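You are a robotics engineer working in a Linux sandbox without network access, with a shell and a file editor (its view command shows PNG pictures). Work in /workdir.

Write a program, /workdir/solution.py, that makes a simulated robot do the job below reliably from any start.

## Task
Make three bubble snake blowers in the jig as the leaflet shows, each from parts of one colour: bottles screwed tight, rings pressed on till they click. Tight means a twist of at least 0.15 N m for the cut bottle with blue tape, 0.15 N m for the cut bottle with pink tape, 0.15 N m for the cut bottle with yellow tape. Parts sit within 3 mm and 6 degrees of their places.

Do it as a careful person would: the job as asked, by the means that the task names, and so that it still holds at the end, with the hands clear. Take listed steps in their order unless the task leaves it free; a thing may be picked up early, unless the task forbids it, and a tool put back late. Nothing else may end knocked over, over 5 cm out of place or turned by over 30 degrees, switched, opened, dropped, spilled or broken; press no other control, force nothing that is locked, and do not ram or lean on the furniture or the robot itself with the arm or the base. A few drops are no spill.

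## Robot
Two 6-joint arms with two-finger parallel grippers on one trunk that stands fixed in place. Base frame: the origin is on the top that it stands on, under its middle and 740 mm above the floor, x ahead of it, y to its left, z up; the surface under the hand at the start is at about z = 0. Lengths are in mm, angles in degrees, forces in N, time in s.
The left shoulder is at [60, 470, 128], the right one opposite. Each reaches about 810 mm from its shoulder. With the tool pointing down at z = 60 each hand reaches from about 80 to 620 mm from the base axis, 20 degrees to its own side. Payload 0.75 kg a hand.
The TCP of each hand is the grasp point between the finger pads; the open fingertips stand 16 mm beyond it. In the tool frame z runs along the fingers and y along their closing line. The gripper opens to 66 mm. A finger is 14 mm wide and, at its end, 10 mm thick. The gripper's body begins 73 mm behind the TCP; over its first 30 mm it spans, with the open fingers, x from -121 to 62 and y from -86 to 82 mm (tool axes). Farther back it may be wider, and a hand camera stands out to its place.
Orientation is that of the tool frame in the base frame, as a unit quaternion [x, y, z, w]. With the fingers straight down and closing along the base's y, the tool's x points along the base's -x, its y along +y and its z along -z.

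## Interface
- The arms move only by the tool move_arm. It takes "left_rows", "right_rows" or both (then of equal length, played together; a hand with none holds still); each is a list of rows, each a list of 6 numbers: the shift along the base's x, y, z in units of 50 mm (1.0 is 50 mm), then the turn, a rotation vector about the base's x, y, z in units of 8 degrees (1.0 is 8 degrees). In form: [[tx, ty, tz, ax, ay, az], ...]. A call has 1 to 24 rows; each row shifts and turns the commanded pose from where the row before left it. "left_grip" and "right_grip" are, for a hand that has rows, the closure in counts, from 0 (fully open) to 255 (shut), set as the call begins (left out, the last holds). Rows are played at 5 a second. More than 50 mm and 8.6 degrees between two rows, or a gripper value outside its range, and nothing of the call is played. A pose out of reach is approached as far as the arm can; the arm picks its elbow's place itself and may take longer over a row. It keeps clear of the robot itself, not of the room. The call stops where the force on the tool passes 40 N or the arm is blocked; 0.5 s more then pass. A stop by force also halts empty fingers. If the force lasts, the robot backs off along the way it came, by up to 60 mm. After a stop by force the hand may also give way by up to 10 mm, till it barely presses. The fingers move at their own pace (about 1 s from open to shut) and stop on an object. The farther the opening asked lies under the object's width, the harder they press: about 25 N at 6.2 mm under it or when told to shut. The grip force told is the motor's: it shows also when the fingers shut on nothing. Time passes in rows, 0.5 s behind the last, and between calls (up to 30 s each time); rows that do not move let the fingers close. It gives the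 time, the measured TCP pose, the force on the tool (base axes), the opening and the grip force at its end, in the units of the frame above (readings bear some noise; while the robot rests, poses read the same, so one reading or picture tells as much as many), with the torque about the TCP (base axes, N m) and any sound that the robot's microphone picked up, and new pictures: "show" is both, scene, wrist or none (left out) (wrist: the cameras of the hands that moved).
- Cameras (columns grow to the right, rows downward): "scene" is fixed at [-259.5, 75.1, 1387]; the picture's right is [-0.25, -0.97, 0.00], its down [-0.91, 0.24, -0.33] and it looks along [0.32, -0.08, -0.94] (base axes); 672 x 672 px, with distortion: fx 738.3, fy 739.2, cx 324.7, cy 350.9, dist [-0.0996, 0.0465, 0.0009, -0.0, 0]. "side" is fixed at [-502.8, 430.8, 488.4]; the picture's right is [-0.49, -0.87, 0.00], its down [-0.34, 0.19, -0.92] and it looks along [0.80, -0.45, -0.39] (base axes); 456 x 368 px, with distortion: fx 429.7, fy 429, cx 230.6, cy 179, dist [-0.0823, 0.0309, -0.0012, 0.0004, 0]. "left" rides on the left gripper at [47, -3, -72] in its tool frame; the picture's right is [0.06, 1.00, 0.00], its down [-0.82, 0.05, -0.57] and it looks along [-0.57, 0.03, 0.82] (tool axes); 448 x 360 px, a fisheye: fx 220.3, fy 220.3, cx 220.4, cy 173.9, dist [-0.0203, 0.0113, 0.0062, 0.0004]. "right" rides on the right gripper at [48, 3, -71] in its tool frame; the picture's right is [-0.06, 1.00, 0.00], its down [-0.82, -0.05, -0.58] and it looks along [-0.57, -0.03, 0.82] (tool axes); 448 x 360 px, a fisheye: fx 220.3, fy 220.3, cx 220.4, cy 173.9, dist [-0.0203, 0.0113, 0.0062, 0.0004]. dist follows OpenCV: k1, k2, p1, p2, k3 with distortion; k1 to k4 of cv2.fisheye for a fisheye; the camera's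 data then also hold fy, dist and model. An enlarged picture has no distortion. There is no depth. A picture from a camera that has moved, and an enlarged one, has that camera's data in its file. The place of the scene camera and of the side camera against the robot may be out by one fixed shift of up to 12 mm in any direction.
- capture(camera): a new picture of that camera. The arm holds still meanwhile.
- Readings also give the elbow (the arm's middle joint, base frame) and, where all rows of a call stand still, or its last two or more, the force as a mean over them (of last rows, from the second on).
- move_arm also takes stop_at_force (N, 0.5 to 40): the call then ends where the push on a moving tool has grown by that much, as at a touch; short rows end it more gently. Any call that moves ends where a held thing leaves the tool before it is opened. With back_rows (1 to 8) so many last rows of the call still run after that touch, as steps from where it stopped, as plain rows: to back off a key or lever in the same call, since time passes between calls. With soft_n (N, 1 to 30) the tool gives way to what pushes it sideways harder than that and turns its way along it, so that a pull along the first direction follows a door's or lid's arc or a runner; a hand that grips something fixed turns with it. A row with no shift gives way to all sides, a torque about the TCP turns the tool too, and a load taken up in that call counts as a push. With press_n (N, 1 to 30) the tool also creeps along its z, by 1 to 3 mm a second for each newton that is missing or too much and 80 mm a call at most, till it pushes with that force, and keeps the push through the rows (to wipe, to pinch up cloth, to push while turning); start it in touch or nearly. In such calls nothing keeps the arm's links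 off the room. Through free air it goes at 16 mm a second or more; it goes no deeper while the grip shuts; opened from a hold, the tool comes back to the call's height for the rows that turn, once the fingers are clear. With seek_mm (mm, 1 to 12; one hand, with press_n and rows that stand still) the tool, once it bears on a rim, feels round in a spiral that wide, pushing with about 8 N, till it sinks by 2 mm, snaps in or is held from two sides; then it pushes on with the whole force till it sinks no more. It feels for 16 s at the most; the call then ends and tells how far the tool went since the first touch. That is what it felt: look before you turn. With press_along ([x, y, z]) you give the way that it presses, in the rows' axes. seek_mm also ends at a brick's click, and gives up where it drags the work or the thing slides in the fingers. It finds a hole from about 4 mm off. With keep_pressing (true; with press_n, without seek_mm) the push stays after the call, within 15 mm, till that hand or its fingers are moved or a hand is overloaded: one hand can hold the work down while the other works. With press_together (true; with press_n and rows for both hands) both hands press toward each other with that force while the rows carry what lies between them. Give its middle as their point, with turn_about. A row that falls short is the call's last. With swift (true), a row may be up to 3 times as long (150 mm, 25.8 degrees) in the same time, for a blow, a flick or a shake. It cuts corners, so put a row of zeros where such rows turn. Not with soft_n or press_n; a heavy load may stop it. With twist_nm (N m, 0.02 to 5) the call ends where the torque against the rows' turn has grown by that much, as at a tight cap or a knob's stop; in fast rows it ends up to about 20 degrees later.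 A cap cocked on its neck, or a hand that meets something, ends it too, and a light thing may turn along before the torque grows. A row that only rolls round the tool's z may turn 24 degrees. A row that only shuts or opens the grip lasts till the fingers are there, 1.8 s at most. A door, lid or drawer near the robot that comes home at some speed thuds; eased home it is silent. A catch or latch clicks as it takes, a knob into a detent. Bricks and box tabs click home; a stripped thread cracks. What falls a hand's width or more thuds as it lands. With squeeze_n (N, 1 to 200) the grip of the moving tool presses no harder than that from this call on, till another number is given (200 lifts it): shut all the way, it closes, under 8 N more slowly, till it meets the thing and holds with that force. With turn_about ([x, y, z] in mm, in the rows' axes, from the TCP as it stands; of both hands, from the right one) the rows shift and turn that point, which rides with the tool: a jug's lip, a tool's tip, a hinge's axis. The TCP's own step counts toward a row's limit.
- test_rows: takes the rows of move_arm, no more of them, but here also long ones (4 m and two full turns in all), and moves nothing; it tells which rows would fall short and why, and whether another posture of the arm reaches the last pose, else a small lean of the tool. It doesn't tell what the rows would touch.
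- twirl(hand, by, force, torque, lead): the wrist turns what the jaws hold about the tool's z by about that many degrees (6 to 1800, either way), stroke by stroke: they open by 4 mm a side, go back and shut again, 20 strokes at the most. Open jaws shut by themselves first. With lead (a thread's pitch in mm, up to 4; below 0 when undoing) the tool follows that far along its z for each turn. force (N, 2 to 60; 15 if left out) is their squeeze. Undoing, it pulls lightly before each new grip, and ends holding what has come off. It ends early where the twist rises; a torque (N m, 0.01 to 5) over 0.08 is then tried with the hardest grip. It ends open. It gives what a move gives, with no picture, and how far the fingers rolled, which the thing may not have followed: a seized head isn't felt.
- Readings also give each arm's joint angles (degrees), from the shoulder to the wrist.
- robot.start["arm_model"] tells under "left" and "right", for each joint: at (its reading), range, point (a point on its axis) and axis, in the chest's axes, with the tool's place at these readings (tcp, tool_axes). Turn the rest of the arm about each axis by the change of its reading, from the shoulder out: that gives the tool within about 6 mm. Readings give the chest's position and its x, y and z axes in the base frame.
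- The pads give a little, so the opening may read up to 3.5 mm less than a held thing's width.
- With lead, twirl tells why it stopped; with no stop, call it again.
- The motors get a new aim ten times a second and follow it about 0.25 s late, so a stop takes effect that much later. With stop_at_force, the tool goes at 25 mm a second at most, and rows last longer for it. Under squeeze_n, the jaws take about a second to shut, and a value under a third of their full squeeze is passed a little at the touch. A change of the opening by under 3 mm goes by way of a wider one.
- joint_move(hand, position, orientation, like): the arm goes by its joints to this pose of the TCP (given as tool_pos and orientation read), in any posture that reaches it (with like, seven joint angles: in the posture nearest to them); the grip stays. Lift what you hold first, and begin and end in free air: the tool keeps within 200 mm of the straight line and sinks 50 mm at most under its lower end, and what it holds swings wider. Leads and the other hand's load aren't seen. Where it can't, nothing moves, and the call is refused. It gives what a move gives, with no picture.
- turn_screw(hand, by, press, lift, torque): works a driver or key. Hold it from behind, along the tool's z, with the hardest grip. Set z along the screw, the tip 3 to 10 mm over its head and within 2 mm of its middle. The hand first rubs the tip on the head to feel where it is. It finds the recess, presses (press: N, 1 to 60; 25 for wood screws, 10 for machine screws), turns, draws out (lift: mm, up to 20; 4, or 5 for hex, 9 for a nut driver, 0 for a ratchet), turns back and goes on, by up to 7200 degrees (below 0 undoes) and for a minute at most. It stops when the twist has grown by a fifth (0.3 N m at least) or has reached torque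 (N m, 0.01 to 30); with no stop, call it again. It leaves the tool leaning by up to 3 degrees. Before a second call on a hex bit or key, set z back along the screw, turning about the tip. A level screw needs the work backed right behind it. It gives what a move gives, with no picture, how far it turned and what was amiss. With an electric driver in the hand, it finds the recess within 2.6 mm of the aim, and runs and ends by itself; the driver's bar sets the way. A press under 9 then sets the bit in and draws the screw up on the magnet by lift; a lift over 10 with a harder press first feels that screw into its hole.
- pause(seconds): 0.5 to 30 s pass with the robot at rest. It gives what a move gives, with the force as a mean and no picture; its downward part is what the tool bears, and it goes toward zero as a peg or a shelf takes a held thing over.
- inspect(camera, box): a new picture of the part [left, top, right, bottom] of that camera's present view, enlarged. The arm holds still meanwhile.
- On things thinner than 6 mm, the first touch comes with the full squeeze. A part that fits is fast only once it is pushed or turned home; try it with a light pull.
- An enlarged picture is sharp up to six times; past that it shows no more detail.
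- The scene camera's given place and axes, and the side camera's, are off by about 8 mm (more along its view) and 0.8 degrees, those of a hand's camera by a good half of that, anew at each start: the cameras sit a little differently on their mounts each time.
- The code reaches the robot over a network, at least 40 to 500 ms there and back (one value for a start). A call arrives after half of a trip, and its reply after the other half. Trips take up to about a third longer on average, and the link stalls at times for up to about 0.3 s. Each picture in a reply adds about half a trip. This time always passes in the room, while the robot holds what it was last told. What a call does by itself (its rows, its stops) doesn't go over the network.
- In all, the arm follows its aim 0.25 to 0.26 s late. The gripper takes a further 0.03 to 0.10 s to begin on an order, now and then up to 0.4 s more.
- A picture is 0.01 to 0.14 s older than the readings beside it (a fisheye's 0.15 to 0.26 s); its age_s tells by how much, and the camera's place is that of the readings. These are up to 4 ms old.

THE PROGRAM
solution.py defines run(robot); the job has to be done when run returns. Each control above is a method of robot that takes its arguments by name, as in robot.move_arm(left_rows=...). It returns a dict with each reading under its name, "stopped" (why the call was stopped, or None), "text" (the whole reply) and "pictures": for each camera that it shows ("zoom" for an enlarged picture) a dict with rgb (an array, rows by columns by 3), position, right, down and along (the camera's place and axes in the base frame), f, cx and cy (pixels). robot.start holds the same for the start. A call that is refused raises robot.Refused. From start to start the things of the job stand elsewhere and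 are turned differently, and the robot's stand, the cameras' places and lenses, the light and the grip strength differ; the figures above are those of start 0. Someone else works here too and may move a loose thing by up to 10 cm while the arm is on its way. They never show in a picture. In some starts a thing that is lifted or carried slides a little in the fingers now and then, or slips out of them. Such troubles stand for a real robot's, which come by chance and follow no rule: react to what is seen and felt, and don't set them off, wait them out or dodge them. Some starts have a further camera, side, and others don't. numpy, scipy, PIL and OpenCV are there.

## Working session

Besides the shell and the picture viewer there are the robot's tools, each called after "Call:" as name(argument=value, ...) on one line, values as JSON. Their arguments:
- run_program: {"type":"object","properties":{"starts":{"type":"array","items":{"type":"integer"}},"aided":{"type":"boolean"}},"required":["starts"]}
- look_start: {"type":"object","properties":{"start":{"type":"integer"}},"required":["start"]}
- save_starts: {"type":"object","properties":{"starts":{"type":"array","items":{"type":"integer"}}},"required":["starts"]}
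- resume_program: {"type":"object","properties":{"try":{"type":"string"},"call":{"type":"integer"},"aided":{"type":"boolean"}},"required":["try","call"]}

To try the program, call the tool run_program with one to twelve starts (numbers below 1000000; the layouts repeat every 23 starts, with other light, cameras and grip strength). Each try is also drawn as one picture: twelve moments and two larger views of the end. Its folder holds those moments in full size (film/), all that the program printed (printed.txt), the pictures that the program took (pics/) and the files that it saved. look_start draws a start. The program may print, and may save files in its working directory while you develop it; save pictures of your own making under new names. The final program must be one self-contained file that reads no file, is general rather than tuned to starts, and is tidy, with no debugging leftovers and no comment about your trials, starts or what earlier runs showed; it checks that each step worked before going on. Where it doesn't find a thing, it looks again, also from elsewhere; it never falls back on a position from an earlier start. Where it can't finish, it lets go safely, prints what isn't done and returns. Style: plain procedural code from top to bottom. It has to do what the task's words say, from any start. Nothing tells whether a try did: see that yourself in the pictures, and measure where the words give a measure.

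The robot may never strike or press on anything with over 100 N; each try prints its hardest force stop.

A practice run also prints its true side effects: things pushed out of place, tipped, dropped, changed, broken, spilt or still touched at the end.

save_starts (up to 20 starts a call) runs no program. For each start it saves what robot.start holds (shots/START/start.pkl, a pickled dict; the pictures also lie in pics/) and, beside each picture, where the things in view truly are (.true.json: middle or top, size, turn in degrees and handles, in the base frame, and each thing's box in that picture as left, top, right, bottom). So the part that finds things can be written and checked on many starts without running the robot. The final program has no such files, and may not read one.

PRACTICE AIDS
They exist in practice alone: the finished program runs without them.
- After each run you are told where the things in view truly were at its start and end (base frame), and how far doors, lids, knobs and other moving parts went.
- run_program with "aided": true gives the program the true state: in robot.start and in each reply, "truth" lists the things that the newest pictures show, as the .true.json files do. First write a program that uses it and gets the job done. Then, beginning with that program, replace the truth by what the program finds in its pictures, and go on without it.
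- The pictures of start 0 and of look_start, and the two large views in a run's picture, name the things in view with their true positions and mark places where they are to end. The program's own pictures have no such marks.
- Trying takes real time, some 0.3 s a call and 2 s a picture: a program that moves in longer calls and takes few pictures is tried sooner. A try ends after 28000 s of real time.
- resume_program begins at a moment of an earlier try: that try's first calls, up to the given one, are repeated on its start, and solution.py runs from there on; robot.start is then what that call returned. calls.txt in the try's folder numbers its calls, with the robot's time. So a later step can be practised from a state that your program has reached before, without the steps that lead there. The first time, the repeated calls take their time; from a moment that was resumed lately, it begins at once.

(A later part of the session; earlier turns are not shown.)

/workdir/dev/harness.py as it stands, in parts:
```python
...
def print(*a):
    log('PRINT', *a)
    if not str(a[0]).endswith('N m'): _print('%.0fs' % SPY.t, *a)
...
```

View /workdir/tmp/m506.png

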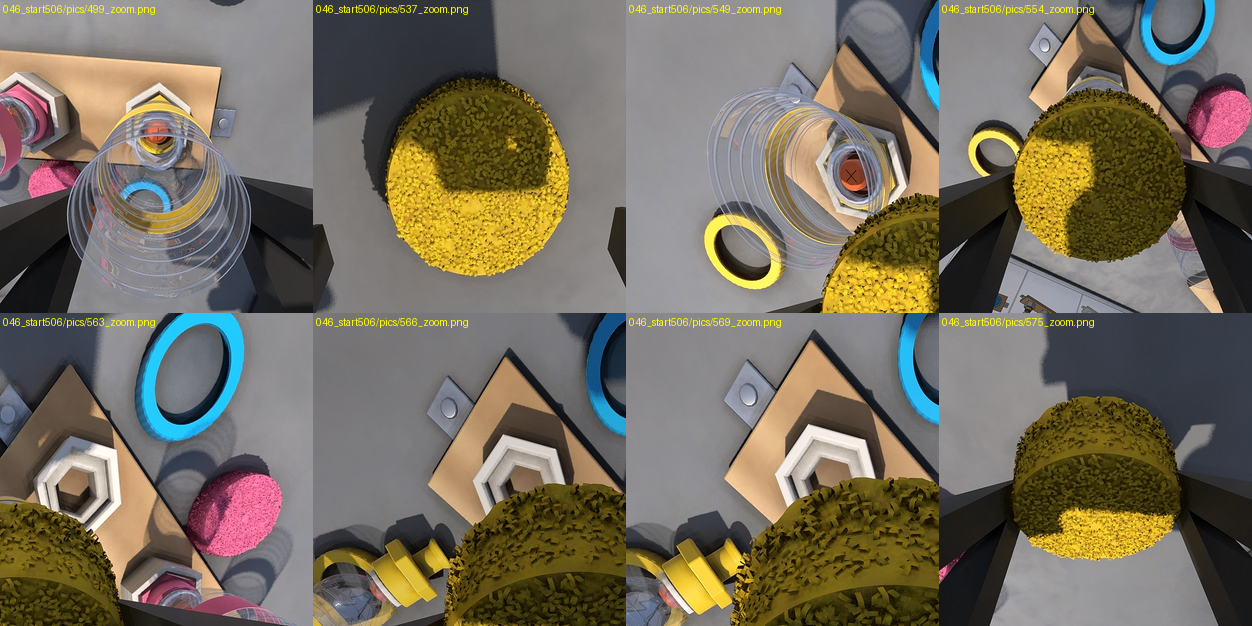

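```bash
cd /workdir && cat dev/harness.py; sed -n 183,320p src/f_motion.py; sed -n 1,18p src/g_plan.py; cat src/j_job.py | head -45; head -30 dev/t39.py dev/t44.py dev/t46.py
```

```text
import pickle, time, sys, os, traceback
np.set_printoptions(precision=1, suppress=True, linewidth=220)
LOG = None; SPY = None
def log(*a):
    global LOG
    LOG = LOG or open('log.txt', 'w')
    _print(*a, file=LOG, flush=True)
_print = print
def print(*a):
    log('PRINT', *a)
    if not str(a[0]).endswith('N m'): _print('%.0fs' % SPY.t, *a)
def show_T(T): return '%s lean %s yaw %.1f' % (T[:3, 3], np.degrees(T[:2, 2]), bearing(T[:2, 0]))
class Spy:
    def __init__(s, robot, n=0):
        global SPY
        s.r, s.n, s.start, s.Refused, s.truth, s.pics, s.t = robot, n, robot.start, robot.Refused, [], 0, 0; SPY = s
    def __getattr__(s, name):
        f = getattr(s.r, name)
        def call(**kw):
            r = f(**kw); s.n += 1
            who = sys._getframe(1); chain = []
            while who and len(chain) < 4 and who.f_code.co_name != 'run':
                if who.f_code.co_name not in ('drive', 'wrapped', 'glide'): chain.append(who.f_code.co_name)
                who = who.f_back
            hands = [h for h in SIDE if h + '_rows' in kw or kw.get('hand') == h]
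            args = {k: (len(v) if k.endswith('_rows') and isinstance(v, list) else v) for k, v in kw.items() if v != 'none' and k not in ('hand', 'press_along', 'box')}
            out = ''.join(' | %s F%s Tq%s w%.1f g%.0f' % (np.array(r[h + '_tool_pos']), np.array(r[h + '_contact_force']).round().astype(int), r[h + '_ft_torque'], r[h + '_gripper_width'], r[h + '_grip_force']) for h in hands)
            more = {k: v for k, v in r.items() if not k.startswith(('left', 'right', 'chest', 'stopped')) and k not in ('t', 'pictures', 'truth', 'text', 'taken') and 'times; it' not in k}
            s.t = r.get('t', s.t); s.pics += len(r.get('pictures') or ())
            log('#%d %.0fs' % (s.n, s.t), '<'.join(chain[:2]), name if name != 'move_arm' else '', ' '.join('%s=%s' % x for x in args.items()), out, 'STOP ' + r['stopped'][:110] if r.get('stopped') else '', more or '')
            if r.get('pictures'): s.truth = r.get('truth') or []
            return r
        return call
def checkpoint(job):
    robot = job['robot']; job['robot'] = None
    for arm in job['arms'].values(): arm['reply'] = {k: v for k, v in arm['reply'].items() if k != 'pictures'}; arm['lens'] = dict(arm['lens'], rgb=None, cache={}, blind=arm['lens']['blind'].astype(np.uint8))
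    pickle.dump((job, robot.n), open('ck_%d.pkl' % robot.n, 'wb')); job['robot'] = robot
    log('CHECKPOINT call', robot.n)
def restore(robot, path):
    job, n = pickle.load(open(path, 'rb')); job['robot'] = Spy(robot, n)
    return job
def watch(name, describe, before=None):
    f = globals()[name]
    def wrapped(*a, **k):
        if before: before(*a, **k)
        r = f(*a, **k); text = describe(r, *a, **k)
        if text: log('   ', text)
        return r
    globals()[name] = wrapped
def pack(view): return dict(view, cache={}, rgb=cv2.imencode('.png', view['rgb'])[1], blind=cv2.imencode('.png', (view['blind'] * 255).astype(np.uint8))[1])
def versus(part, T):
    mid = apply(T, [0, 0, height_of(part[0]) / 2])
    c = [t for t in SPY.truth if part[0] in t['name'] and (part[1] == 'orange' or part[1] in t['name'])]
    if not c: return ''
    t = min(c, key=lambda t: norm(mid - t['centre']))
    return 'TRUE %s tilt %d err %s' % (np.array(t['centre']).astype(int), t['tilt'], mid - t['centre'])
def overlay(view, shape, T, hidden, name):
    im = view['rgb'][..., ::-1].copy()
    P = apply(T, visible_edges(shape, apply(inv(T), eye_of(view)), 1.2)[0])
    if hidden: P = P[~hidden(view, P)]
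    px = project(view, P)
    for p, ok in zip(px, shown(view, px)):
        if np.abs(p).max() < 2000: cv2.circle(im, (int(p[0] * 16), int(p[1] * 16)), 10, (0, 255, 0) if ok else (0, 0, 255), -1, cv2.LINE_AA, 4)
    cv2.imwrite(name + '.jpg', im, [cv2.IMWRITE_JPEG_QUALITY, 80])
FITS = []
def d_fit(r, views, shape, prior, spread, reach, hidden=None):
    if len(views) == 1 and views[0].get('model') != 'fisheye':
        if FITS and FITS[0]['n'] != SPY.n: FITS.clear()
        FITS.append(dict(n=SPY.n, view=views[0], shape=shape, prior=prior, spread=spread, reach=reach, hidden=hidden, T=r[0], sup=r[1]))
        if shape is SOCKET and len(FITS) == 5: return report(max(FITS, key=lambda f: f['sup']), None, 'sight_seat', True)
def report(f, part, who, ok):
    name, T, prior = 'fit%04d' % SPY.n, f['T'], FITS[0]['prior']
    overlay(f['view'], f['shape'], T, f['hidden'], name)
    pickle.dump(dict(view=pack(f['view']), part=part, shape=None if part else f['shape'], prior=prior, starts=[g['prior'] for g in FITS if g['reach'] > 3], spread=f['spread'], reach=f['reach'], T=T, truth=SPY.truth, who=who, ok=ok), open(name + '.pkl', 'wb'))
    return '%s %s %s %s n%d sup %.2f match %.2f moved %s %s -> %s %s' % (name, who, '-'.join(part or ['socket']), 'ok' if ok else 'NONE', len(FITS), f['sup'], overlap(f['view'], SHAPES[part], T)[0] if part else 0, T[:3, 3] - prior[:3, 3], rotvec(T[:3, :3] @ prior[:3, :3].T), show_T(T), versus(part, T) if part else '')
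def d_close(r, job, arm, part, *a, **k):
    return report(next((f for f in FITS if f['T'] is r), FITS[0] if r is None else dict(FITS[0], T=r)), part, sys._getframe(2).f_code.co_name, r is not None)
watch('fit', d_fit)
watch('find_closely', d_close)
watch('settle', lambda r, job, arm, goal, point=(0, 0, 0), within=0: 'settle miss %s %s' % (apply(tool_of(arm), point) - apply(goal, point), rotvec(tool_of(arm)[:3, :3] @ goal[:3, :3].T)))
watch('travel', lambda r, job, arm, goal, **k: 'travel miss %s' % (tool_of(arm)[:3, 3] - (forward(arm['hand'], goal) @ shift(*tcp_offset(arm)) if np.ndim(goal) == 1 else goal)[:3, 3]))
watch('plan', lambda r, job, steps: 'PLAN none' if np.isinf(r['cost']) else 'PLAN %s at %s cost %.1f %s tilt %.0f socket %s -> %s cpu %.0f' % (r['thing']['part'], show_T(r['thing']['T']), r['cost'], r['arm']['hand'], 180 - lean(r['thing']['T'] @ r['grasp']), r['socket'], show_T(r['goal']), time.process_time()), lambda job, steps: checkpoint(job))
watch('lower', lambda r, job, arm, seat, h: 'lower to %.1f got %.1f off %s' % (h, r, arm['held']['T'][:2, 3] - seat[:2, 3]))
watch('turn', lambda r, job, arm, seat, *a, **k: 'turn left %.0f twist %.2f off %s' % (roll_left(arm['hand'], arm['q']), twist_of(arm), apply(tool_of(arm), PADS) - seat[:3, 3]))
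watch('stays_at', lambda r, job, arm, thing, seat, least: 'STAYS %s %s' % (r, name_of(thing)))
watch('leans', lambda r, job, arm, thing, seat: 'LEANS %s %s' % (r, versus(thing['part'], thing['T'])))
def d_find(r, views, wanted, known, hints=(), fallen=()):
    pickle.dump(([pack(v) for v in views], list(wanted), known, r), open('find%04d.pkl' % SPY.n, 'wb'))
    return 'FOUND of %d: ' % len(wanted) + '; '.join('%s %s l%.0f m%.2f' % (name_of(t), centre_of(t).round(), lean(t['T']), t['merit']) for t in r)
watch('find_parts', d_find)
watch('calibrate', lambda r, arms, views: 'calibrated %s %s' % (r, [a['offsets'] for a in arms.values()]))
_run = run
def run(robot):
    try:
        if os.path.exists('/workdir/RESUME'):
            job = restore(robot, open('/workdir/RESUME').read().strip()); assemble(job); clear_hands(job)
        else: _run(Spy(robot))
    except BaseException:
        log('CRASH', traceback.format_exc()); raise


def play_at(q):
    """How far each joint's aim runs ahead of the joint when it moves; the shoulder's grows with its load."""
    return np.array([.12, np.clip(.47 + .013 * q[1], .3, .95), .45, .05, .08, .1])


def take_reading(job, reply):
    for hand, arm in job['arms'].items():
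        arm.update(reply=reply, q=read_joints(reply, hand) + arm['offsets'], width=reply[hand + '_gripper_width'])
        if arm['held']:
            arm['held']['T'] = tool_of(arm) @ arm['grip']


def push_of(arm):
    """How hard the tool bears on what is under it; friction alone shows as up to FRICTION."""
    return arm['reply'][arm['hand'] + '_contact_force'][2]


def rows_for(arm, path):
    """Rows that lead the joints along a path, taking up each joint's play where it turns round."""
    rows, q = [], arm['q']
    for target in path:
        play = play_at(q)
        lead = np.where(np.abs(target - q) > .08, np.sign(target - q) * play, np.clip(arm['lead'], -play, play))
        A, B = (forward(arm['hand'], aim - arm['offsets']) for aim in (q + arm['lead'], target + lead))
        row = np.r_[(B[:3, 3] - A[:3, 3]) / 50, rotvec(B[:3, :3] @ A[:3, :3].T) / 8]
        count = int(max(norm(row[:3]), norm(row[3:])) / .98) + 1
        rows += [(row / count).tolist()] * count
        q, arm['lead'] = target, lead
    return rows


def drive(job, paths, show=False, touching=False, **options):
    """Play a path of joint angles for each hand named; gives the last reply.

    In free air, a miss is made up for in later moves. In touch it is not, so the push stays bounded."""
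    arms = [job['arms'][hand] for hand in paths]
    rows = {arm['hand'] + '_rows': rows_for(arm, paths[arm['hand']]) for arm in arms}
    count = max(1, max(map(len, rows.values())) + 2 * show)
    for first in range(0, count, 24):
        last = min(first + 24, count)
        reply = job['robot'].move_arm(**{key: (value + [STILL] * count)[first:last] for key, value in rows.items()},
                                      show='wrist' if show and last == count else 'none', **options)
        job['heard'] += str(reply.get('heard') or '')
        if reply['stopped']:
            break
    goals = [(paths[arm['hand']] or [arm['q']])[-1] for arm in arms]
    take_reading(job, reply)
    for arm, goal in zip(arms, goals):
        limit = 0 if reply['stopped'] else np.inf if touching or push_of(arm) > FRICTION else play_at(goal)
        arm['lead'] = np.clip(arm['lead'] + goal - arm['q'], -limit, limit)
    if reply['stopped'] and 'torque' not in reply['stopped']:
        job['upset'] = True
        raise RuntimeError(reply['stopped'])
    return reply


def reaching(arm, T):
    """The joint angles for a tool pose; where that would stretch the arm, the tool leans a little."""
    axis = unit(np.cross(UP, SHOULDER * [1, SIDE[arm['hand']], 1] - T[:3, 3]))
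    for angle in range(12):
        q = inverse(arm['hand'], nudge(T, np.r_[0, 0, 0, angle * axis], T[:3, 3]) @ shift(*-tcp_offset(arm)))
        if q is not None and q[2] > 18:
            return q
    raise RuntimeError('out of reach of the %s arm' % arm['hand'])


def line_to(arm, goal, step):
    """Joint angles along the straight line from the tool's pose to the goal."""
    start = tool_of(arm)
    way = np.r_[goal[:3, 3] - start[:3, 3], rotvec(goal[:3, :3] @ start[:3, :3].T)]
    count = int(max(norm(way[:3]), 2 * norm(way[3:])) / step) + 1
    return [reaching(arm, nudge(start, way * k / count, start[:3, 3])) for k in range(1, count + 1)]


def glide(job, arm, goal, step=10., **options):
    return drive(job, {arm['hand']: line_to(arm, goal, step)}, **options)


def settle(job, arm, goal, point=(0, 0, 0), within=.8):
    """Come down in ever shorter steps till a point that rides with the tool is where the goal puts it.

    The hand turns back up only where it is far too low, which keeps the joints' play taken up.
    Where it meets something on the way, it stays just above that."""
    for steps_left in range(9, -1, -1):
        miss = apply(tool_of(arm), point) - apply(goal, point)
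        twist, too_low = norm(rotvec(goal[:3, :3] @ tool_of(arm)[:3, :3].T)), miss[2] < -max(3, 2.5 * within)
        if push_of(arm) > FRICTION:
            goal = shift(z=max(0, miss[2] + 1.5)) @ goal
            glide(job, arm, goal, 7)
        elif too_low and steps_left > 2:
            glide(job, arm, shift(z=10) @ goal, 7)
        elif too_low or max(norm(miss[:2]), twist / 1.2, miss[2] / 1.3) < within:
            return
        else:
            glide(job, arm, shift(z=min(miss[2], .25 * miss[2])) @ goal, 7)


def travel(job, arm, goal, **options):
    """Go by a free way to the tool pose or the joint angles goal.

    The arm sags on its way, so it goes with its shoulder raised and comes down most of that at the end."""
    q = goal if np.ndim(goal) == 1 else reaching(arm, goal)
    path, shoulder = route(job, arm, q), np.eye(6)[1]
    if len(path) > 3:
        drive(job, {arm['hand']: [point - min(2, .7 * k) * shoulder for k, point in enumerate(path, 1)]})
        path = between(arm['q'], q, 12)
    return drive(job, {arm['hand']: [point - .4 * shoulder for point in path]}, **options)


def vantage(job, arm, tool, pivot):
    """Joint angles to look from, or None: the tool leans about the pivot till it is in reach, and rises till it has room."""
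    room, axis = room_gauge(job, arm), unit(np.cross(UP, SHOULDER * [1, SIDE[arm['hand']], 1] - pivot))
    for rise, angle in itertools.product(range(0, 140, 15), range(0, 50, 4)):
        q = joints_for(arm, nudge(tool, np.r_[rise * UP, angle * axis], pivot))
        if q is not None and q[2] > 35 and room(q) > 12:
            return q
    return None


def set_fingers(job, arm, width, squeeze=200, **options):
    counts = int(np.clip(round(255 * (1 - width / 66)), 0, 255))
    return drive(job, {arm['hand']: []}, touching=True, squeeze_n=squeeze, **{arm['hand'] + '_grip': counts}, **options)


def look(job, arm, reply=None):
    """The hand camera's view: from a reply that holds its picture, or else a new one."""
    if not (reply and arm['hand'] in (reply.get('pictures') or ())):
        reply = job['robot'].capture(camera=arm['hand'])
    view = hand_view(arm, arm['reply'], reply['pictures'][arm['hand']])
    if 'tcp' in arm:
        arm['on_tool'] = view['on_tool']
        mask_fingers(arm, view)
    return view


# ---------------------------------------------------------------- choosing hands, grasps and resting places

TILTS = [0, 15, -15, 30, -30, 45, -45, 60, -60, 75, 90, 105, 120, 135]  # of the hand against the part's axis
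GRIP_HEIGHTS = {'mouthpiece': 41, 'valve': 22, 'bottle': 96, 'hood': 11, 'ring': 7.5}
GRIPS = {kind: [(height, tilt) for tilt in TILTS] for kind, height in GRIP_HEIGHTS.items()}
GRIPS['bottle'] = [(height, tilt) for tilt in TILTS for height in (96, 68, 8) if height > 8 or tilt >= 90]
GRIPS['hood'] += [(11, tilt) for tilt in (150, 165, 180)]
for upended in ('mouthpiece', 'valve'):
    GRIPS[upended] += [(1, tilt) for tilt in (135, 150, 165)]
TELLING_TILTS = {'mouthpiece': 30, 'valve': 0}  # below these, the camera looks too nearly along the part to see it lean
RISES = {'mouthpiece': 48, 'valve': 40, 'bottle': 42, 'hood': 36, 'ring': 36}  # straight way down to a part or a place
BEARERS = {'valve': 'mouthpiece', 'bottle': 'mouthpiece', 'hood': 'bottle', 'ring': 'hood'}
SEATS = {'mouthpiece': 12.6, 'valve': 30, 'bottle': 31.7, 'hood': 96, 'ring': 11}  # above the origin of the bearer
PADS = np.array([3.2, 0, 11])  # in the tool frame
HEADINGS = np.arange(0, 360, 20)
NO_MOVE = dict(cost=np.inf)


# ---------------------------------------------------------------- the job

def put_away(job, arm):
    """Put the held part down at the free place that suits its grip best."""
    thing, options = arm['held'], []
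    kind = thing['part'][0]
    if room_gauge(job, arm)(arm['q']) < 5:
        lift(job, arm, RISES[kind])
    for place in itertools.chain(*resting_places(job, thing)):
        for rise, heading in itertools.product((0, 8), HEADINGS):
            T = shift(z=rise) @ place['T'] @ spin(heading)
            options.append((strain(arm, kind, arm['span'], T @ inv(arm['grip']), place['points']) + lean(T) / 9 + rise, T))
    cost, T = min(options, key=lambda option: option[0])
    if np.isinf(cost):
        raise RuntimeError('no place to put the %s down' % name_of(thing))
    set_down(job, arm, T)


def look_after(job, arm, thing):
    """Look whether a part that has left the fingers is in its seat.

    A hood or an upright valve is then as good as fitted, a bottle is screwed tight where it stands."""
    kind, (colour, seat) = thing['part'][0], thing.get('bound', (None, None))
    lose(job, arm, thing)
    let_go(job, arm)
    if colour and norm((seat - thing['T'])[:2, 3]) < 35 and stays_at(job, arm, thing, seat, .4 if kind == 'valve' else .52):
        job.update(things=job['things'] + [thing], lost=None, upset=False)
        if kind == 'bottle':
            glide(job, arm, upright_at(arm, apply(seat, UP * (GRIP_HEIGHTS[kind] + RISES[kind]))))
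            wind_back(job, arm, thing, seat)
        tight = kind == 'bottle' and screw(job, arm, seat)
        thing['T'] = seat_of(job, kind, colour)
        if tight or kind == 'hood' or kind == 'valve' and not leans(job, arm, thing, seat):
            thing['socket'] = colour


def free_hands(job):
    for arm in job['arms'].values():
        if holding(arm):
            put_away(job, arm)
        elif arm['held']:
            look_after(job, arm, arm['held'])


def open_steps(job):
==> dev/t39.py <==
# near-miss scan
import glob,re,sys,collections
tot=collections.Counter(); retry=collections.Counter()
for f in sorted(glob.glob('/workdir/runs/%s/log.txt'%sys.argv[1])):
    kind=None; notes=[]; n=0; fmax=(0,'')
    for l in open(f):
        m=re.search(r"PLAN \('(\w+)'.*socket (\w+)",l)
        if m:
            if n>1: notes.append('%s x%d'%(kind,n+1))
            kind=m[1]; n=0; tot[kind]+=m[2]!='None'
        if 'lift<install' in l: retry[kind]+=1; n+=1
        if 'STAYS False' in l or 'LEANS True' in l or 'thud' in l or 'crack' in l: notes.append(l.strip()[:30])
        m=re.search(r'fit(\d+) (\w+) (\S+) NONE',l)
        if m and m[2]!='pick': notes.append('none:'+m[1]+m[2]+m[3])
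        m=re.search(r'^#(\d+) \S+ (\S+) .*F\[(.*?)\]',l)
        if m:
            F=[int(x) for x in m[3].split()]
            if 'push_home' not in l and 'turn<' not in l and F[2]>fmax[0]: fmax=(F[2],m[1]+m[2]+' '+str(kind))
    if n>1: notes.append('%s x%d'%(kind,n+1))
    print(f.split('/')[-2][9:],'Fz',fmax,notes)
print(dict(tot),dict(retry))

==> dev/t44.py <==
# offsets in the tool's frame (x away from the camera) at hold_over, first lower and last lower
import glob,re,sys,pickle,collections
import numpy as np
np.set_printoptions(precision=2,suppress=True)
V=lambda s:np.array(s.split(),float)
D=collections.defaultdict(list)
for f in sorted(glob.glob('/workdir/runs/%s/log.txt'%sys.argv[1])):
    cur=None
    for l in open(f):
        m=re.search(r"PLAN \('(\w+)'.*tilt (\d+) socket (\w+)",l)
        if m: cur=dict(kind=m[1],tilt=int(m[2]),offs=[]) if m[3]!='None' else None
        if cur is None: continue
        m=re.search(r'(fit\d+) measure_in_hand \S+ ok.*moved \[(.*?)\] \[(.*?)\]',l)
        if m:
            d=pickle.load(open(f[:-7]+m[1]+'.pkl','rb')); y=(d['view']['T']@np.linalg.inv(d['view']['on_tool']))[:3,1]; y=y[:2]/np.linalg.norm(y[:2])
            cur['R']=np.array([[y[1],-y[0]],y]); cur['mv']=V(m[2]); cur['rad']=d['T'][:2,3]-[60,470 if d['view']['hand']=='left' else -470]; cur['rad']/=np.linalg.norm(cur['rad'])
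        m=re.search(r'settle miss \[(.*?)\]',l)
        if m: cur['miss']=V(m[1])
        m=re.search(r'lower to (\S+) got (\S+) off \[(.*)\]',l)
        if m and 'R' in cur: cur['offs'].append(V(m[3]))
        if cur['offs'] and ('let_go<install' in l or 'lift<install' in l or 'turn<screw' in l):
            R=cur['R']; D[cur['kind'],min(cur['tilt'],30) if cur['kind']=='ring' else 0,'lift<' not in l].append(np.r_[R@cur['miss'][:2],R@cur['offs'][0],R@cur['offs'][-1],R@cur['mv'][:2],cur['mv'][2],R@cur['rad']]); cur=None
print('kind tilt ok n | hold xy, first xy, last xy, in-hand move xyz, radial')
for k in sorted(D): X=np.array(D[k]); print(k,len(X),X.mean(0),'sd',X.std(0)[2:6])

==> dev/t46.py <==
# non-ring stalls: swing direction in the tool frame
import glob,re,sys,pickle
import numpy as np
np.set_printoptions(precision=1,suppress=True)
V=lambda s:np.array(s.split(),float)
for f in sorted(glob.glob('/workdir/runs/%s/log.txt'%sys.argv[1])):
    cur=None; pend=None
    for l in open(f):
        m=re.search(r"PLAN \('(\w+)'.*tilt (\d+) socket (\w+)",l)
        if m: cur=dict(kind=m[1],tilt=int(m[2]),offs=[],h=[],n=0) if m[3]!='None' and m[1] in ('valve','hood','bottle') else None; pend=None
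        if cur is None: continue
        m=re.search(r'(fit\d+) sight_seat .*sup (\S+) match (\S+)',l)
        if m: cur['s']=m[1]+' '+m[2]+'/'+m[3]
        m=re.search(r'(fit\d+) measure_in_hand \S+ ok.*moved \[(.*?)\] \[(.*?)\]',l)
        if m:
            d=pickle.load(open(f[:-7]+m[1]+'.pkl','rb')); y=(d['view']['T']@np.linalg.inv(d['view']['on_tool']))[:3,1]; y=y[:2]/np.linalg.norm(y[:2])
            cur['R']=np.array([[y[1],-y[0]],y]); r=V(m[3])
            if pend: print(*pend,'high',cur['R']@[-r[1],r[0]]); pend=None
        m=re.search(r'lower to (\S+) got (\S+) off \[(.*)\]',l)
        if m and 'R' in cur: cur['offs'].append(cur['R']@V(m[3])); cur['h'].append(m[2])
        if cur['offs'] and 'lift<install' in l: pend=(f.split('/')[-2][9:],cur['kind'],cur['tilt'],'n',cur['n'],cur['s'],cur['h'],cur['offs'][0]); cur.update(offs=[],h=[],n=cur['n']+1)
        if 'LEANS True' in l: print(f.split('/')[-2][9:],'LEANS',cur['tilt'],cur['s'],cur['h'],cur['offs'])
```

```bash
cd /workdir && cat > dev/diag1.py <<'EOF'
import numpy as np
np.set_printoptions(precision=1, suppress=True)
def tell(robot, r, label):
    s = robot.capture(camera='right')
    T = [t for t in (s.get('truth') or []) if 'yellow' in t['name'] and 'ring' not in t['name']]
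    print(label, r['right_tool_pos'], 'F', r['right_contact_force'], 'w', r['right_gripper_width'], r.get('stopped'), r.get('heard'), ' | '.join('%s %s t%s' % (t['name'].split()[-1], t['centre'], t['tilt']) for t in T))
def run(robot):
    tell(robot, robot.start, 'start')
    for label, dz, n in (('down', -3, 4), ('down', -3, 7), ('up', 7, 2), ('up', 7, 2), ('up', 7, 2)):
        r = robot.move_arm(right_rows=[[0, 0, dz / 50, 0, 0, 0]] * n)
        tell(robot, r, '%s%d' % (label, n))
EOF
cp dev/diag1.py solution.py; python3 dev/t46.py '04[2-5]_*'; python3 dev/t39.py '045_*'
```

```text
339 valve 0 n 0 fit0237 0.64/0.92 ['11.2'] [1.3 0.8] high [-7.   1.9]
339 valve 0 n 1 fit0255 0.67/0.91 ['12.8'] [1.8 0.2] high [-13.9  -0.3]
340 valve 45 n 0 fit0218 0.52/0.72 ['11.8'] [-0.6 -0.7] high [-4.4  0.8]
340 valve 45 n 1 fit0229 0.54/0.79 ['12.1'] [-0.1 -0.2] high [-2.2 -0.1]
356 valve 15 n 0 fit0192 0.69/0.91 ['12.7'] [ 0.6 -1.6] high [0.3 0.3]
401 valve 0 n 0 fit0169 0.56/0.92 ['11.0'] [ 1.9 -0.2] high [-10.9  -1.7]
401 valve 0 n 1 fit0181 0.59/0.91 ['13.6'] [ 1.  -0.3] high [-12.6  -1.1]
402 hood 30 n 0 fit0576 0.27/0.65 ['18.6'] [ 2.8 -0.4] high [-1.6 -0. ]
407 valve 15 n 0 fit0201 0.47/0.60 ['11.6'] [ 1.4 -0.7] high [-11.7   1.1]
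408 bottle 0 n 0 fit0429 0.69/0.56 ['20.6'] [-2.2 -0.3] high [0.3 0.4]
412 valve 15 n 0 fit0189 0.34/0.61 ['11.4'] [ 1.8 -0.8] high [-11.4  -0.2]
412 valve 15 n 1 fit0200 0.53/0.89 ['12.5'] [ 2.4 -0.1] high [-11.6  -0.5]
415 bottle 0 n 0 fit0271 0.62/0.49 ['11.4', '11.5'] [0.5 1.9] high [1.  0.6]
420 hood 50 n 0 fit0844 0.42/0.00 ['17.8'] [-1.4 -0.8] high [0.6 0.6]
420 hood 50 n 1 fit0856 0.18/0.04 ['18.8'] [-0.7 -0.6] high [1.9 0.8]
420 hood 50 n 2 fit0867 0.18/0.03 ['16.9'] [-0.9 -1.2] high [-1.  -1.4]
421 LEANS 0 fit0165 0.69/0.90 ['10.5', '5.9'] [array([0.6, 0.1]), array([1.9, 0.8])]
425 hood 15 n 0 fit0486 0.28/0.34 ['21.2'] [-0.4 -0.3] high [-0.4 -0.6]
425 hood 15 n 1 fit0501 0.28/0.31 ['20.2'] [-0.6  0.1] high [-2.6  1.5]
426 valve 30 n 0 fit0194 0.49/0.91 ['11.9', '10.4'] [-0.  -0.1] high [-19.5  -0.6]
429 bottle 0 n 0 fit0325 0.61/0.58 ['17.7'] [-1.3 -0.6] high [0.8 0.1]
431 valve 0 n 0 fit0179 0.75/0.80 ['11.6'] [-1.1 -0.1] high [-9.2 -2.3]
431 valve 0 n 1 fit0199 0.62/0.88 ['14.8'] [ 1.6 -1.1] high [ 3.5 -0.9]
432 hood 15 n 0 fit0513 0.25/0.30 ['20.3'] [-0.1  0.5] high [-0.5 -0.1]
433 bottle 0 n 0 fit0302 0.78/0.49 ['17.0'] [-5.1 -0.6] high [ 3.2 -0.3]
433 bottle 0 n 1 fit0318 0.76/0.48 ['19.0'] [-4.1 -1.4] high [2.1 0.1]
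434 bottle 0 n 0 fit0330 0.72/0.48 ['18.5'] [-1.6 -0.8] high [ 0.  -0.4]
424 Fz (20, '596settle<pick ring') []
425 Fz (16, '90lower<set_down mouthpiece') ['hood x3']
426 Fz (18, '629settle<pick ring') []
427 Fz (9, '218let_go<install valve') []
428 Fz (10, '354lower<set_down bottle') []
429 Fz (13, '641settle<pick ring') []
430 Fz (13, '546settle<pick ring') []
431 Fz (15, '653settle<pick ring') ['valve x3']
432 Fz (10, '632let_go<install ring') []
433 Fz (12, '656let_go<install ring') ['bottle x3']
434 Fz (14, '686lower<set_down ring') ['ring x3']
442 Fz (10, '295lower<set_down bottle') []
{'mouthpiece': 36, 'valve': 36, 'bottle': 37, 'hood': 38, 'ring': 37} {'hood': 3, 'valve': 3, 'bottle': 4, 'ring': 3}
```

Call:
resume_program(try="046_start506", call=508, aided=true)

```text
start 506: the program ran to its end; ended at 933 s after 11 calls; force stops 0; side effects: sb hood yellow is still touched; picture: runs/047_start506/film.png
truly, at the start (base frame, mm): blue mouthpiece middle [224.0, 190.0, 22.0], turned -105.0 degrees; one-way valve middle [369.0, -151.0, 13.0], turned 167.0 degrees; blue terry hood middle [492.0, -384.0, 11.0], turned -91.0 degrees; pink mouthpiece middle [267.0, 257.0, 22.0], turned -156.0 degrees; one-way valve middle [148.0, -60.0, 13.0], turned 31.0 degrees; pink terry hood middle [233.0, -104.0, 11.0], turned -154.0 degrees; yellow mouthpiece middle [92.0, 251.0, 22.0], turned -29.0 degrees; one-way valve middle [264.0, 114.0, 13.0], turned -115.0 degrees; yellow terry hood middle [269.0, -562.0, 11.0], turned 32.0 degrees; cut bottle with blue tape middle [488.0, 256.0, 58.0], turned 62.0 degrees; blue clamp ring middle [217.0, -196.0, 7.0], turned -90.0 degrees; cut bottle with pink tape middle [397.0, 62.0, 58.0],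 turned 50.0 degrees; pink clamp ring middle [184.0, -377.0, 7.0], turned 130.0 degrees; cut bottle with yellow tape middle [398.0, 143.0, 72.0], turned -126.0 degrees; yellow clamp ring middle [420.0, -247.0, 7.0], turned 65.0 degrees; peg board middle [384.0, 220.0, 17.0], turned -98.0 degrees
truly, at the end (base frame, mm): blue mouthpiece middle [305.0, 5.0, 35.0], turned -153.0 degrees; one-way valve middle [304.0, -100.0, 56.0], turned -145.0 degrees; blue terry hood middle [492.0, -384.0, 11.0], turned -91.0 degrees; pink mouthpiece middle [305.0, -100.0, 35.0], turned -153.0 degrees; one-way valve middle [304.0, -204.0, 56.0], turned 2.0 degrees; pink terry hood middle [233.0, -104.0, 11.0], turned -154.0 degrees; yellow mouthpiece middle [305.0, -205.0, 35.0], turned -90.0 degrees; one-way valve middle [305.0, 6.0, 56.0], turned -127.0 degrees; yellow terry hood middle [305.0, -209.0, 178.0], turned 95.0 degrees; cut bottle with blue tape middle [305.0, 5.0, 103.0], turned 113.0 degrees; blue clamp ring middle [217.0, -196.0, 7.0], turned -90.0 degrees; cut bottle with pink tape middle [305.0, -100.0, 103.0], turned 135.0 degrees; pink clamp ring middle [184.0, -377.0, 7.0], turned 130.0 degrees; cut bottle with yellow tape middle [305.0, -205.0, 103.0], turned -95.0 degrees; yellow clamp ring middle [420.0, -247.0, 7.0], turned 65.0 degrees; peg board middle [384.0, 220.0, 17.0], turned -98.0 degrees
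start [311.7, -209.2, 187.8] F [-0.5, -0.2, 1.1] w 52.8 None None mouthpiece [305.0, -205.0, 35.0] t0 | hood [305.0, -209.0, 177.0] t2 | tape [305.0, -205.0, 103.0] t0
down4 [312.7, -206.4, 182.0] F [2.0, 4.5, 13.7] w 52.8 None None mouthpiece [305.0, -205.0, 35.0] t1 | hood [306.0, -206.0, 171.0] t0 | tape [305.0, -204.0, 103.0] t1
down7 [311.7, -206.4, 161.3] F [1.6, 3.1, 14.5] w 52.5 None None mouthpiece [305.0, -205.0, 35.0] t0 | hood [306.0, -205.0, 151.0] t0 | tape [305.0, -205.0, 102.0] t0
up2 [309.1, -210.5, 163.5] F [-3.6, -3.1, -3.0] w 52.5 None None mouthpiece [305.0, -205.0, 36.0] t2 | hood [303.0, -210.0, 154.0] t1 | tape [304.0, -208.0, 103.0] t2
up2 [309.6, -210.1, 174.5] F [-2.7, -3.1, -4.1] w 52.5 None None mouthpiece [305.0, -205.0, 36.0] t2 | hood [304.0, -210.0, 164.0] t1 | tape [304.0, -208.0, 103.0] t2
up2 [310.7, -209.7, 188.3] F [-1.7, -0.7, -3.8] w 52.5 None None mouthpiece [305.0, -205.0, 35.0] t0 | hood [305.0, -209.0, 178.0] t1 | tape [305.0, -205.0, 103.0] t0
```

```bash
cd /workdir && cp tmp/solution_final_ctx8.py solution.py; cat src/c_vision.py | sed -n 95,185p; sed -n 37,50p src/b_shapes.py; grep -n "RIBS\|^FRICTION\|^PROFILES" -A3 src/b_shapes.py src/f_motion.py src/d_map.py | head -60; sed -n 161,190p src/d_map.py; sed -n 124,131p src/a_geometry.py; cat runs/046_start506/pics/549_zoom.json; grep -n -B14 -A22 "lower to 12.0 got 20.3" runs/045_start432/log.txt | cut -c1-210
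```

```text
    row, column = np.unravel_index(match.argmax(), match.shape)
    return float(match[row, column]), np.array([column - slide, row - slide]) * step, sight[row, column] / total


def edge_peaks(view, pixels, normals, offsets, colours, top):
    """Strength and place of the picture's edges along each normal, favouring the expected colours."""
    step = offsets[1] - offsets[0]
    line = pixels[:, None] + normals[:, None] * offsets[:, None]
    image = blurred(view, round(float(np.clip(.6 * step, .6, 2)), 1))
    a, b = (sample(image, line + k * normals[:, None] * max(.7, .7 * step)) for k in (1, -1))
    light = (a - b).mean(-1)
    strength = np.sqrt((light ** 2 + 2 * ((a - b - light[..., None]) ** 2).sum(-1)) / ((a + b).mean(-1) / 2 + 20))
    rib = colours[:, 0] == 'rib'
    if rib.any():
        image = blurred(view, round(float(np.clip(.6 * step, 1.4, 2)), 1))
        a, middle, b = (sample(image, line[rib] + k * normals[rib, None] * max(4, 1.2 * step)).min(-1) for k in (1, 0, -1))
        strength[rib] = np.maximum(middle - (a + b) / 2 - .3 * np.abs(a - b), 0) / np.sqrt(middle + 20)
    before, after = np.roll(strength, 1, 1), np.roll(strength, -1, 1)
    peak = (strength >= before) & (strength > after)
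    peak[:, [0, -1]] = False
    places = offsets + step * np.clip((before - after) / (2 * (before + after - 2 * strength) - 1e-9), -.5, .5)
    border = (colours[:, 0] != colours[:, 1]) & ~np.isin(colours, ['', 'white', 'paper']).all(1)
    top = top[:, None]
    gate = np.where(border[:, None], 0, np.where(rib[:, None] | (top * light > 0), 1, np.where(top == 0, .3, .12)))
    for colour in set(colours.ravel()) - {'', 'white', 'paper', 'rib'}:
        a, b = (sample(likeness(view, colour), line + k * normals[:, None] * max(1.8, 1.3 * step)) for k in (1, -1))
        A, B = (colours == colour).T[:, :, None]
        least = .5 * np.clip(np.minimum(a, b) / .15 - .5, .04, 1) if colour.startswith('glossy') else .02
        contrast = np.clip((2 * A - 1) * (a - b) / (np.maximum(a, b) + .12) * 1.7, least, 1)
        gate = np.where(A & B, gate * .6 * np.clip(np.minimum(a, b) / .15, 0, 1), np.maximum(gate, (A ^ B) * contrast))
    return strength ** 2 / (strength ** 2 + 1) * peak * gate, places, border | rib


def edge_terms(view, edges, T, pivot, sigma, hidden):
    """For the edge points in sight: how a step of the pose moves them, and the edges found near them."""
    X = apply(T, edges[0])
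    pixels = project(view, X)
    ok = shown(view, pixels) & ((X - eye_of(view)) @ view['T'][:3, 2] > 10)
    if hidden:
        ok &= ~hidden(view, X)
    if ok.sum() < 12:
        return None
    X, pixels, N = X[ok], pixels[ok], edges[1][ok] @ T[:3, :3].T
    G = np.stack([project(view, X + .05 * axis) - pixels for axis in np.eye(3)], -1) / .05
    tangents = unit(np.einsum('nij,nj->ni', G, np.cross(N, unit(X - eye_of(view)))))
    normals = tangents[:, ::-1] * [1, -1]
    normals *= np.sign(np.einsum('ni,nij,nj->n', normals, G, N))[:, None]
    gradient = np.einsum('ni,nij->nj', normals, G)
    offsets = np.arange(-12, 13) * max(.5, sigma / 4)
    strength, places, border = edge_peaks(view, pixels, normals, offsets, edges[2][ok], edges[3][ok])
    return np.c_[gradient, np.radians(np.cross(X - pivot, gradient))] / sigma, strength, places / sigma, border


def fit(views, shape, prior, spread, reach, hidden=None):
    """Fit a shape's edges to the views, looking up to reach mm away from the prior pose.

    spread: how far the prior may be off (three shifts, three turns), or its covariance.
    Gives the pose and how much of its outline was found, from 0 to 1."""
    middle, extent = middle_of(shape)
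    stiffness = inv(spread if np.ndim(spread) == 2 else np.diag(np.square(spread)))
    scales = [scale_at(view, apply(prior, middle)) for view in views]
    rounds = 2 + max(0, int(np.ceil(np.log(reach * max(scales) / 1.3) / np.log(1.6))))
    T, known, support = prior, {}, 0.
    for level in range(rounds):
        pivot, terms = apply(T, middle), []
        for i, (view, scale) in enumerate(zip(views, scales)):
            eye = apply(inv(T), eye_of(view))
            if i not in known or norm(eye - known[i][0]) > .03 * norm(eye):
                known[i] = eye, visible_edges(shape, eye, np.clip(2.5 / scale, extent / 50, extent / 8))
            terms.append(edge_terms(view, known[i][1], T, pivot, max(.5, reach * scale / 2 / 1.6 ** level), hidden))
        if not any(terms):
            return T, 0.
        J, strength, places, border = map(np.concatenate, zip(*filter(None, terms)))
        off = np.r_[pivot - apply(prior, middle), rotvec(T[:3, :3] @ prior[:3, :3].T)]
        step = np.zeros(6)
        for _ in range(6):
            weights = strength * np.exp(-(places - (J @ step)[:, None]) ** 2 / 4.5)
            total = weights.sum(1)
            A = J.T * total / (total + .25) / 6
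            step = np.linalg.solve(A @ J + stiffness, A @ ((weights * places).sum(1) / (total + 1e-9)) - stiffness @ off)
        found = np.minimum(total, 1)[border if border.any() else slice(None)]
        T, support = nudge(T, step, pivot), float(found.sum() / max(len(found), 40))
    return T, support


def shape_of(kind, colour):
    """What can be seen of a part: of a clear bottle, only its tape and its collar."""
    if kind == 'mouthpiece':
        return [tube(0, 1.4, 11.2, colour), tube(1.4, 5.9, 11.2, colour, top=8.6), tube(5.9, 20, 8.6, colour),
                hexagon(20, 29.7, 19, colour), tube(29.7, 43.8, 17.7, colour, bore=14.4)]
    if kind == 'valve':
        return [tube(0, 1.5, 12.87, colour), tube(1.5, 23.3, 7.38, colour), tube(23.3, 25.3, 7.38, colour, top=5)]
    if kind == 'bottle':
        return [dict(tube(58.8, 79.3, 24.1, colour, bore=23.7), clear=True), tube(17.5, 19.5, 14.5, 'collar', bore=12)]
    if kind == 'hood':
        return [tube(0, 22, 27.5, colour, top=26.2)]
    return [tube(0, 11, 29.5, 'glossy ' + colour, bore=27), tube(11, 13.8, 29.5, 'glossy ' + colour, bore=22)]


src/b_shapes.py:70:RIBS = [tube(z, z, 23.4, 'rib') for z in np.arange(52.5, 110, 7.6)] + [tube(116, 116, 23.85, 'rib')]  # a bottle's pale lines
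src/b_shapes.py-71-SOCKETS = {'blue': 105., 'pink': 0., 'yellow': -105.}  # along the jig's x, which points to the left
src/b_shapes.py-72-SOCKET = socket_at(0)
src/b_shapes.py-73-JIG = sum(map(socket_at, SOCKETS.values()), [board(310, 83.6, 12)])
--
src/f_motion.py:182:FRICTION = 8
src/f_motion.py-183-
src/f_motion.py-184-
src/f_motion.py-185-def play_at(q):
--
src/d_map.py:4:PROFILES = {'mouthpiece': [(0, 11.2), (6, 8.6), (19, 8.6), (20, 21), (29.7, 21), (30, 17.7), (43.8, 17.7)],
src/d_map.py-5-            'valve': [(0, 13), (1.5, 13), (2, 7.5), (25, 7.5)],
src/d_map.py-6-            'bottle': [(0, 13), (16, 14.5), (24, 14.5), (36, 20.5), (50, 24), (116, 24)],
src/d_map.py-7-            'hood': [(0, 27.5), (22, 26.2)],
def find_fingers(arm, views):
    """Find the TCP in the hand camera's frame from the fingers' outlines."""
    arm['on_tool'] = views[0]['on_tool']
    fixed = [dict(view, T=arm['on_tool']) for view in views]
    T, _ = fit(fixed, finger_shape(views[0]['width']), np.eye(4), [5, 5, 5, .3, .3, .3], 10, lambda _, X: X[:, 2] < -17)
    arm['tcp'] = apply(inv(arm['on_tool']), T[:3, 3])


def mask_fingers(arm, view):
    R = (view['on_tool'] @ arm['mount'])[:3, :3].T
    mask_out(view, finger_shape(view['width'], True), view['T'] @ pose(R, arm['tcp']))
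    if view.get('model') == 'fisheye':
        height, width = view['blind'].shape
        view['blind'][norm(mesh(np.arange(width), np.arange(height)) - [view['cx'], view['cy']], axis=-1) > 1.02 * view['f']] = 1


def hand_view(arm, reply, picture):
    """A hand camera's picture, placed where the camera truly is."""
    view = view_of(picture)
    q = read_joints(reply, arm['hand'])
    view.update(hand=arm['hand'], joints=q, on_tool=inv(forward(arm['hand'], q)) @ view['T'],
                width=reply[arm['hand'] + '_gripper_width'])
    view['T'] = true_camera(arm, view)
    return view


def view_of(picture):
    """A picture with its camera's pose as given (T) and nothing masked out (blind)."""
    axes = np.array([picture['right'], picture['down'], picture['along']], float).T
    T = pose(Rotation.from_matrix(axes).as_matrix(), picture['position'])
    return dict(picture, T=T, fy=picture.get('fy', picture['f']), cache={},
                blind=np.zeros(picture['rgb'].shape[:2], np.float32))


{"position": [267.0, -189.8, 276.5], "right": [-0.7463, 0.665, -0.0288], "down": [0.5419, 0.6322, 0.5539], "along": [0.3865, 0.3977, -0.8322], "f": 429.4, "cx": 433.8, "cy": 530.5, "age_s": 0.17}769-#513 932s zoom<find_closely inspect camera=right   
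770-    fit0513 sight_seat bottle-blue ok n10 sup 0.25 match 0.30 moved [-1.1  1.8  0.6] [ 0.6 -0.5 -0. ] -> [300.3  12.2  44.2] lean [-0.5 -0.6] yaw 158.0 
771-#514 937s travel<bring_over  right_rows=5  | [307.4   6.7 204.3] F[ 7 13  3] Tq[-0.14, 0.0, -0.04] w52.9 g10  
772-#515 938s travel<bring_over  right_rows=1  | [307.5   7.8 198.8] F[ -6 -10  -6] Tq[0.13, -0.11, 0.0] w52.9 g10  
773-    travel miss [-0.4 -0.9  4.1]
774-#516 938s measure_in_hand<bring_over  right_rows=1  | [307.5   7.9 198.9] F[ -5 -11  -5] Tq[0.13, -0.14, -0.01] w52.9 g9  
775-#517 939s zoom<find_closely  right_rows=1  | [307.5   8.  199. ] F[ -5 -11  -4] Tq[0.15, -0.1, 0.0] w52.9 g10  
776-#518 939s zoom<find_closely inspect camera=right   
777-    fit0518 measure_in_hand hood-blue ok n2 sup 0.43 match 0.96 moved [-0.4  0.1  2. ] [ 0.3 -0.2  0. ] -> [299.8  12.3 180.4] lean [-0.3 -0.8] yaw 58.2 
778-#519 940s settle<hold_over  right_rows=2  | [307.8   8.4 185.9] F[ 0 -2  0] Tq[0.13, 0.05, 0.01] w52.9 g10  
779-#520 941s settle<hold_over  right_rows=1  | [309.1   8.1 181.7] F[ 7 12  3] Tq[-0.14, 0.14, -0.02] w52.9 g9  
780-#521 942s settle<hold_over  right_rows=1  | [307.8   9.1 180.8] F[ 7 13  3] Tq[-0.21, 0.04, -0.02] w52.9 g10  
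781-    settle miss [-0.5  0.4 -3. ] [0.  0.  0.3]
782-#522 944s lower<push_home  right_rows=4  | [307.6   8.6 179.1] F[ 4 10  7] Tq[-0.25, 0.24, 0.02] w53.2 g10  
783:    lower to 12.0 got 20.3 off [-0.5  0.2]
784-#523 944s lift<install  right_rows=2  | [308.    9.8 194.6] F[ -5 -10  -5] Tq[0.12, -0.13, -0.03] w53.3 g9  
785-#524 946s travel<sight_seat  right_rows=5  | [356.6  -9.4 218.4] F[-4 -8 -2] Tq[-0.13, 0.13, 0.01] w53.3 g10  
786-#525 947s travel<sight_seat  right_rows=2  | [357.4  -7.9 201.6] F[0 1 3] Tq[-0.08, 0.02, 0.03] w53.3 g10  
787-    travel miss [ 0.4 -0.7  3.7]
788-#526 948s zoom<find_closely  right_rows=1  | [357.4  -7.9 201.3] F[0 0 2] Tq[-0.04, 0.03, 0.01] w53.3 g10  
789-#527 948s zoom<find_closely inspect camera=right   
790-    fit0527 sight_seat bottle-blue ok n2 sup 0.30 match 0.20 moved [-0.8 -0.2  1. ] [-0.2 -0.3  0.2] -> [300.5  10.2  44.6] lean [-0.3  0.2] yaw 158.3 
791-#528 950s travel<bring_over  right_rows=3  | [308.2   8.3 195. ] F[ 6 13  4] Tq[-0.1, 0.16, -0.01] w53.3 g10  
792-    travel miss [-1.2  0.3  2. ]
793-#529 951s measure_in_hand<bring_over  right_rows=1  | [308.2   8.  195. ] F[ 5 13  4] Tq[-0.12, 0.16, -0.01] w53.3 g10  
794-#530 952s zoom<find_closely  right_rows=1  | [308.2   7.9 195. ] F[ 6 13  3] Tq[-0.15, 0.14, -0.02] w53.3 g10  
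795-#531 952s zoom<find_closely inspect camera=right   
796-    fit0531 measure_in_hand hood-blue ok n2 sup 0.44 match 0.96 moved [ 0.1  0.3 -0. ] [-0.5  0.2  0.1] -> [300.3  12.1 176.6] lean [0.1 0.4] yaw 58.3 
797-#532 953s settle<hold_over  right_rows=2  | [308.    7.4 186.8] F[ 6 13  4] Tq[-0.12, 0.07, 0.04] w53.3 g9  
798-#533 954s settle<hold_over  right_rows=1  | [309.1   7.3 185.7] F[ 6 12  4] Tq[-0.18, 0.11, -0.01] w53.3 g10  
799-#534 955s settle<hold_over  right_rows=1  | [310.    6.7 181.4] F[2 4 3] Tq[-0.13, 0.05, -0.03] w53.3 g10  
800-#535 956s settle<hold_over  right_rows=1  | [309.5   6.8 181.1] F[-2 -2 -1] Tq[0.14, -0.15, -0.01] w53.3 g10  
801-    settle miss [ 0.3 -0.6 -2.9] [0.  0.1 0.3]
802-#536 957s lower<push_home  right_rows=4  | [308.4   4.8 170.6] F[1 3 3] Tq[-0.22, 0.05, -0.01] w53.3 g9  
803-    lower to 12.0 got 11.6 off [-0.9 -2.8]
804-#537 958s lower<push_home  right_rows=4  | [308.    5.1 158.8] F[ 2  4 12] Tq[-0.29, 0.18, -0.04] w53.3 g10  
805-    lower to 0.0 got -0.2 off [-1.1 -2.5]
```

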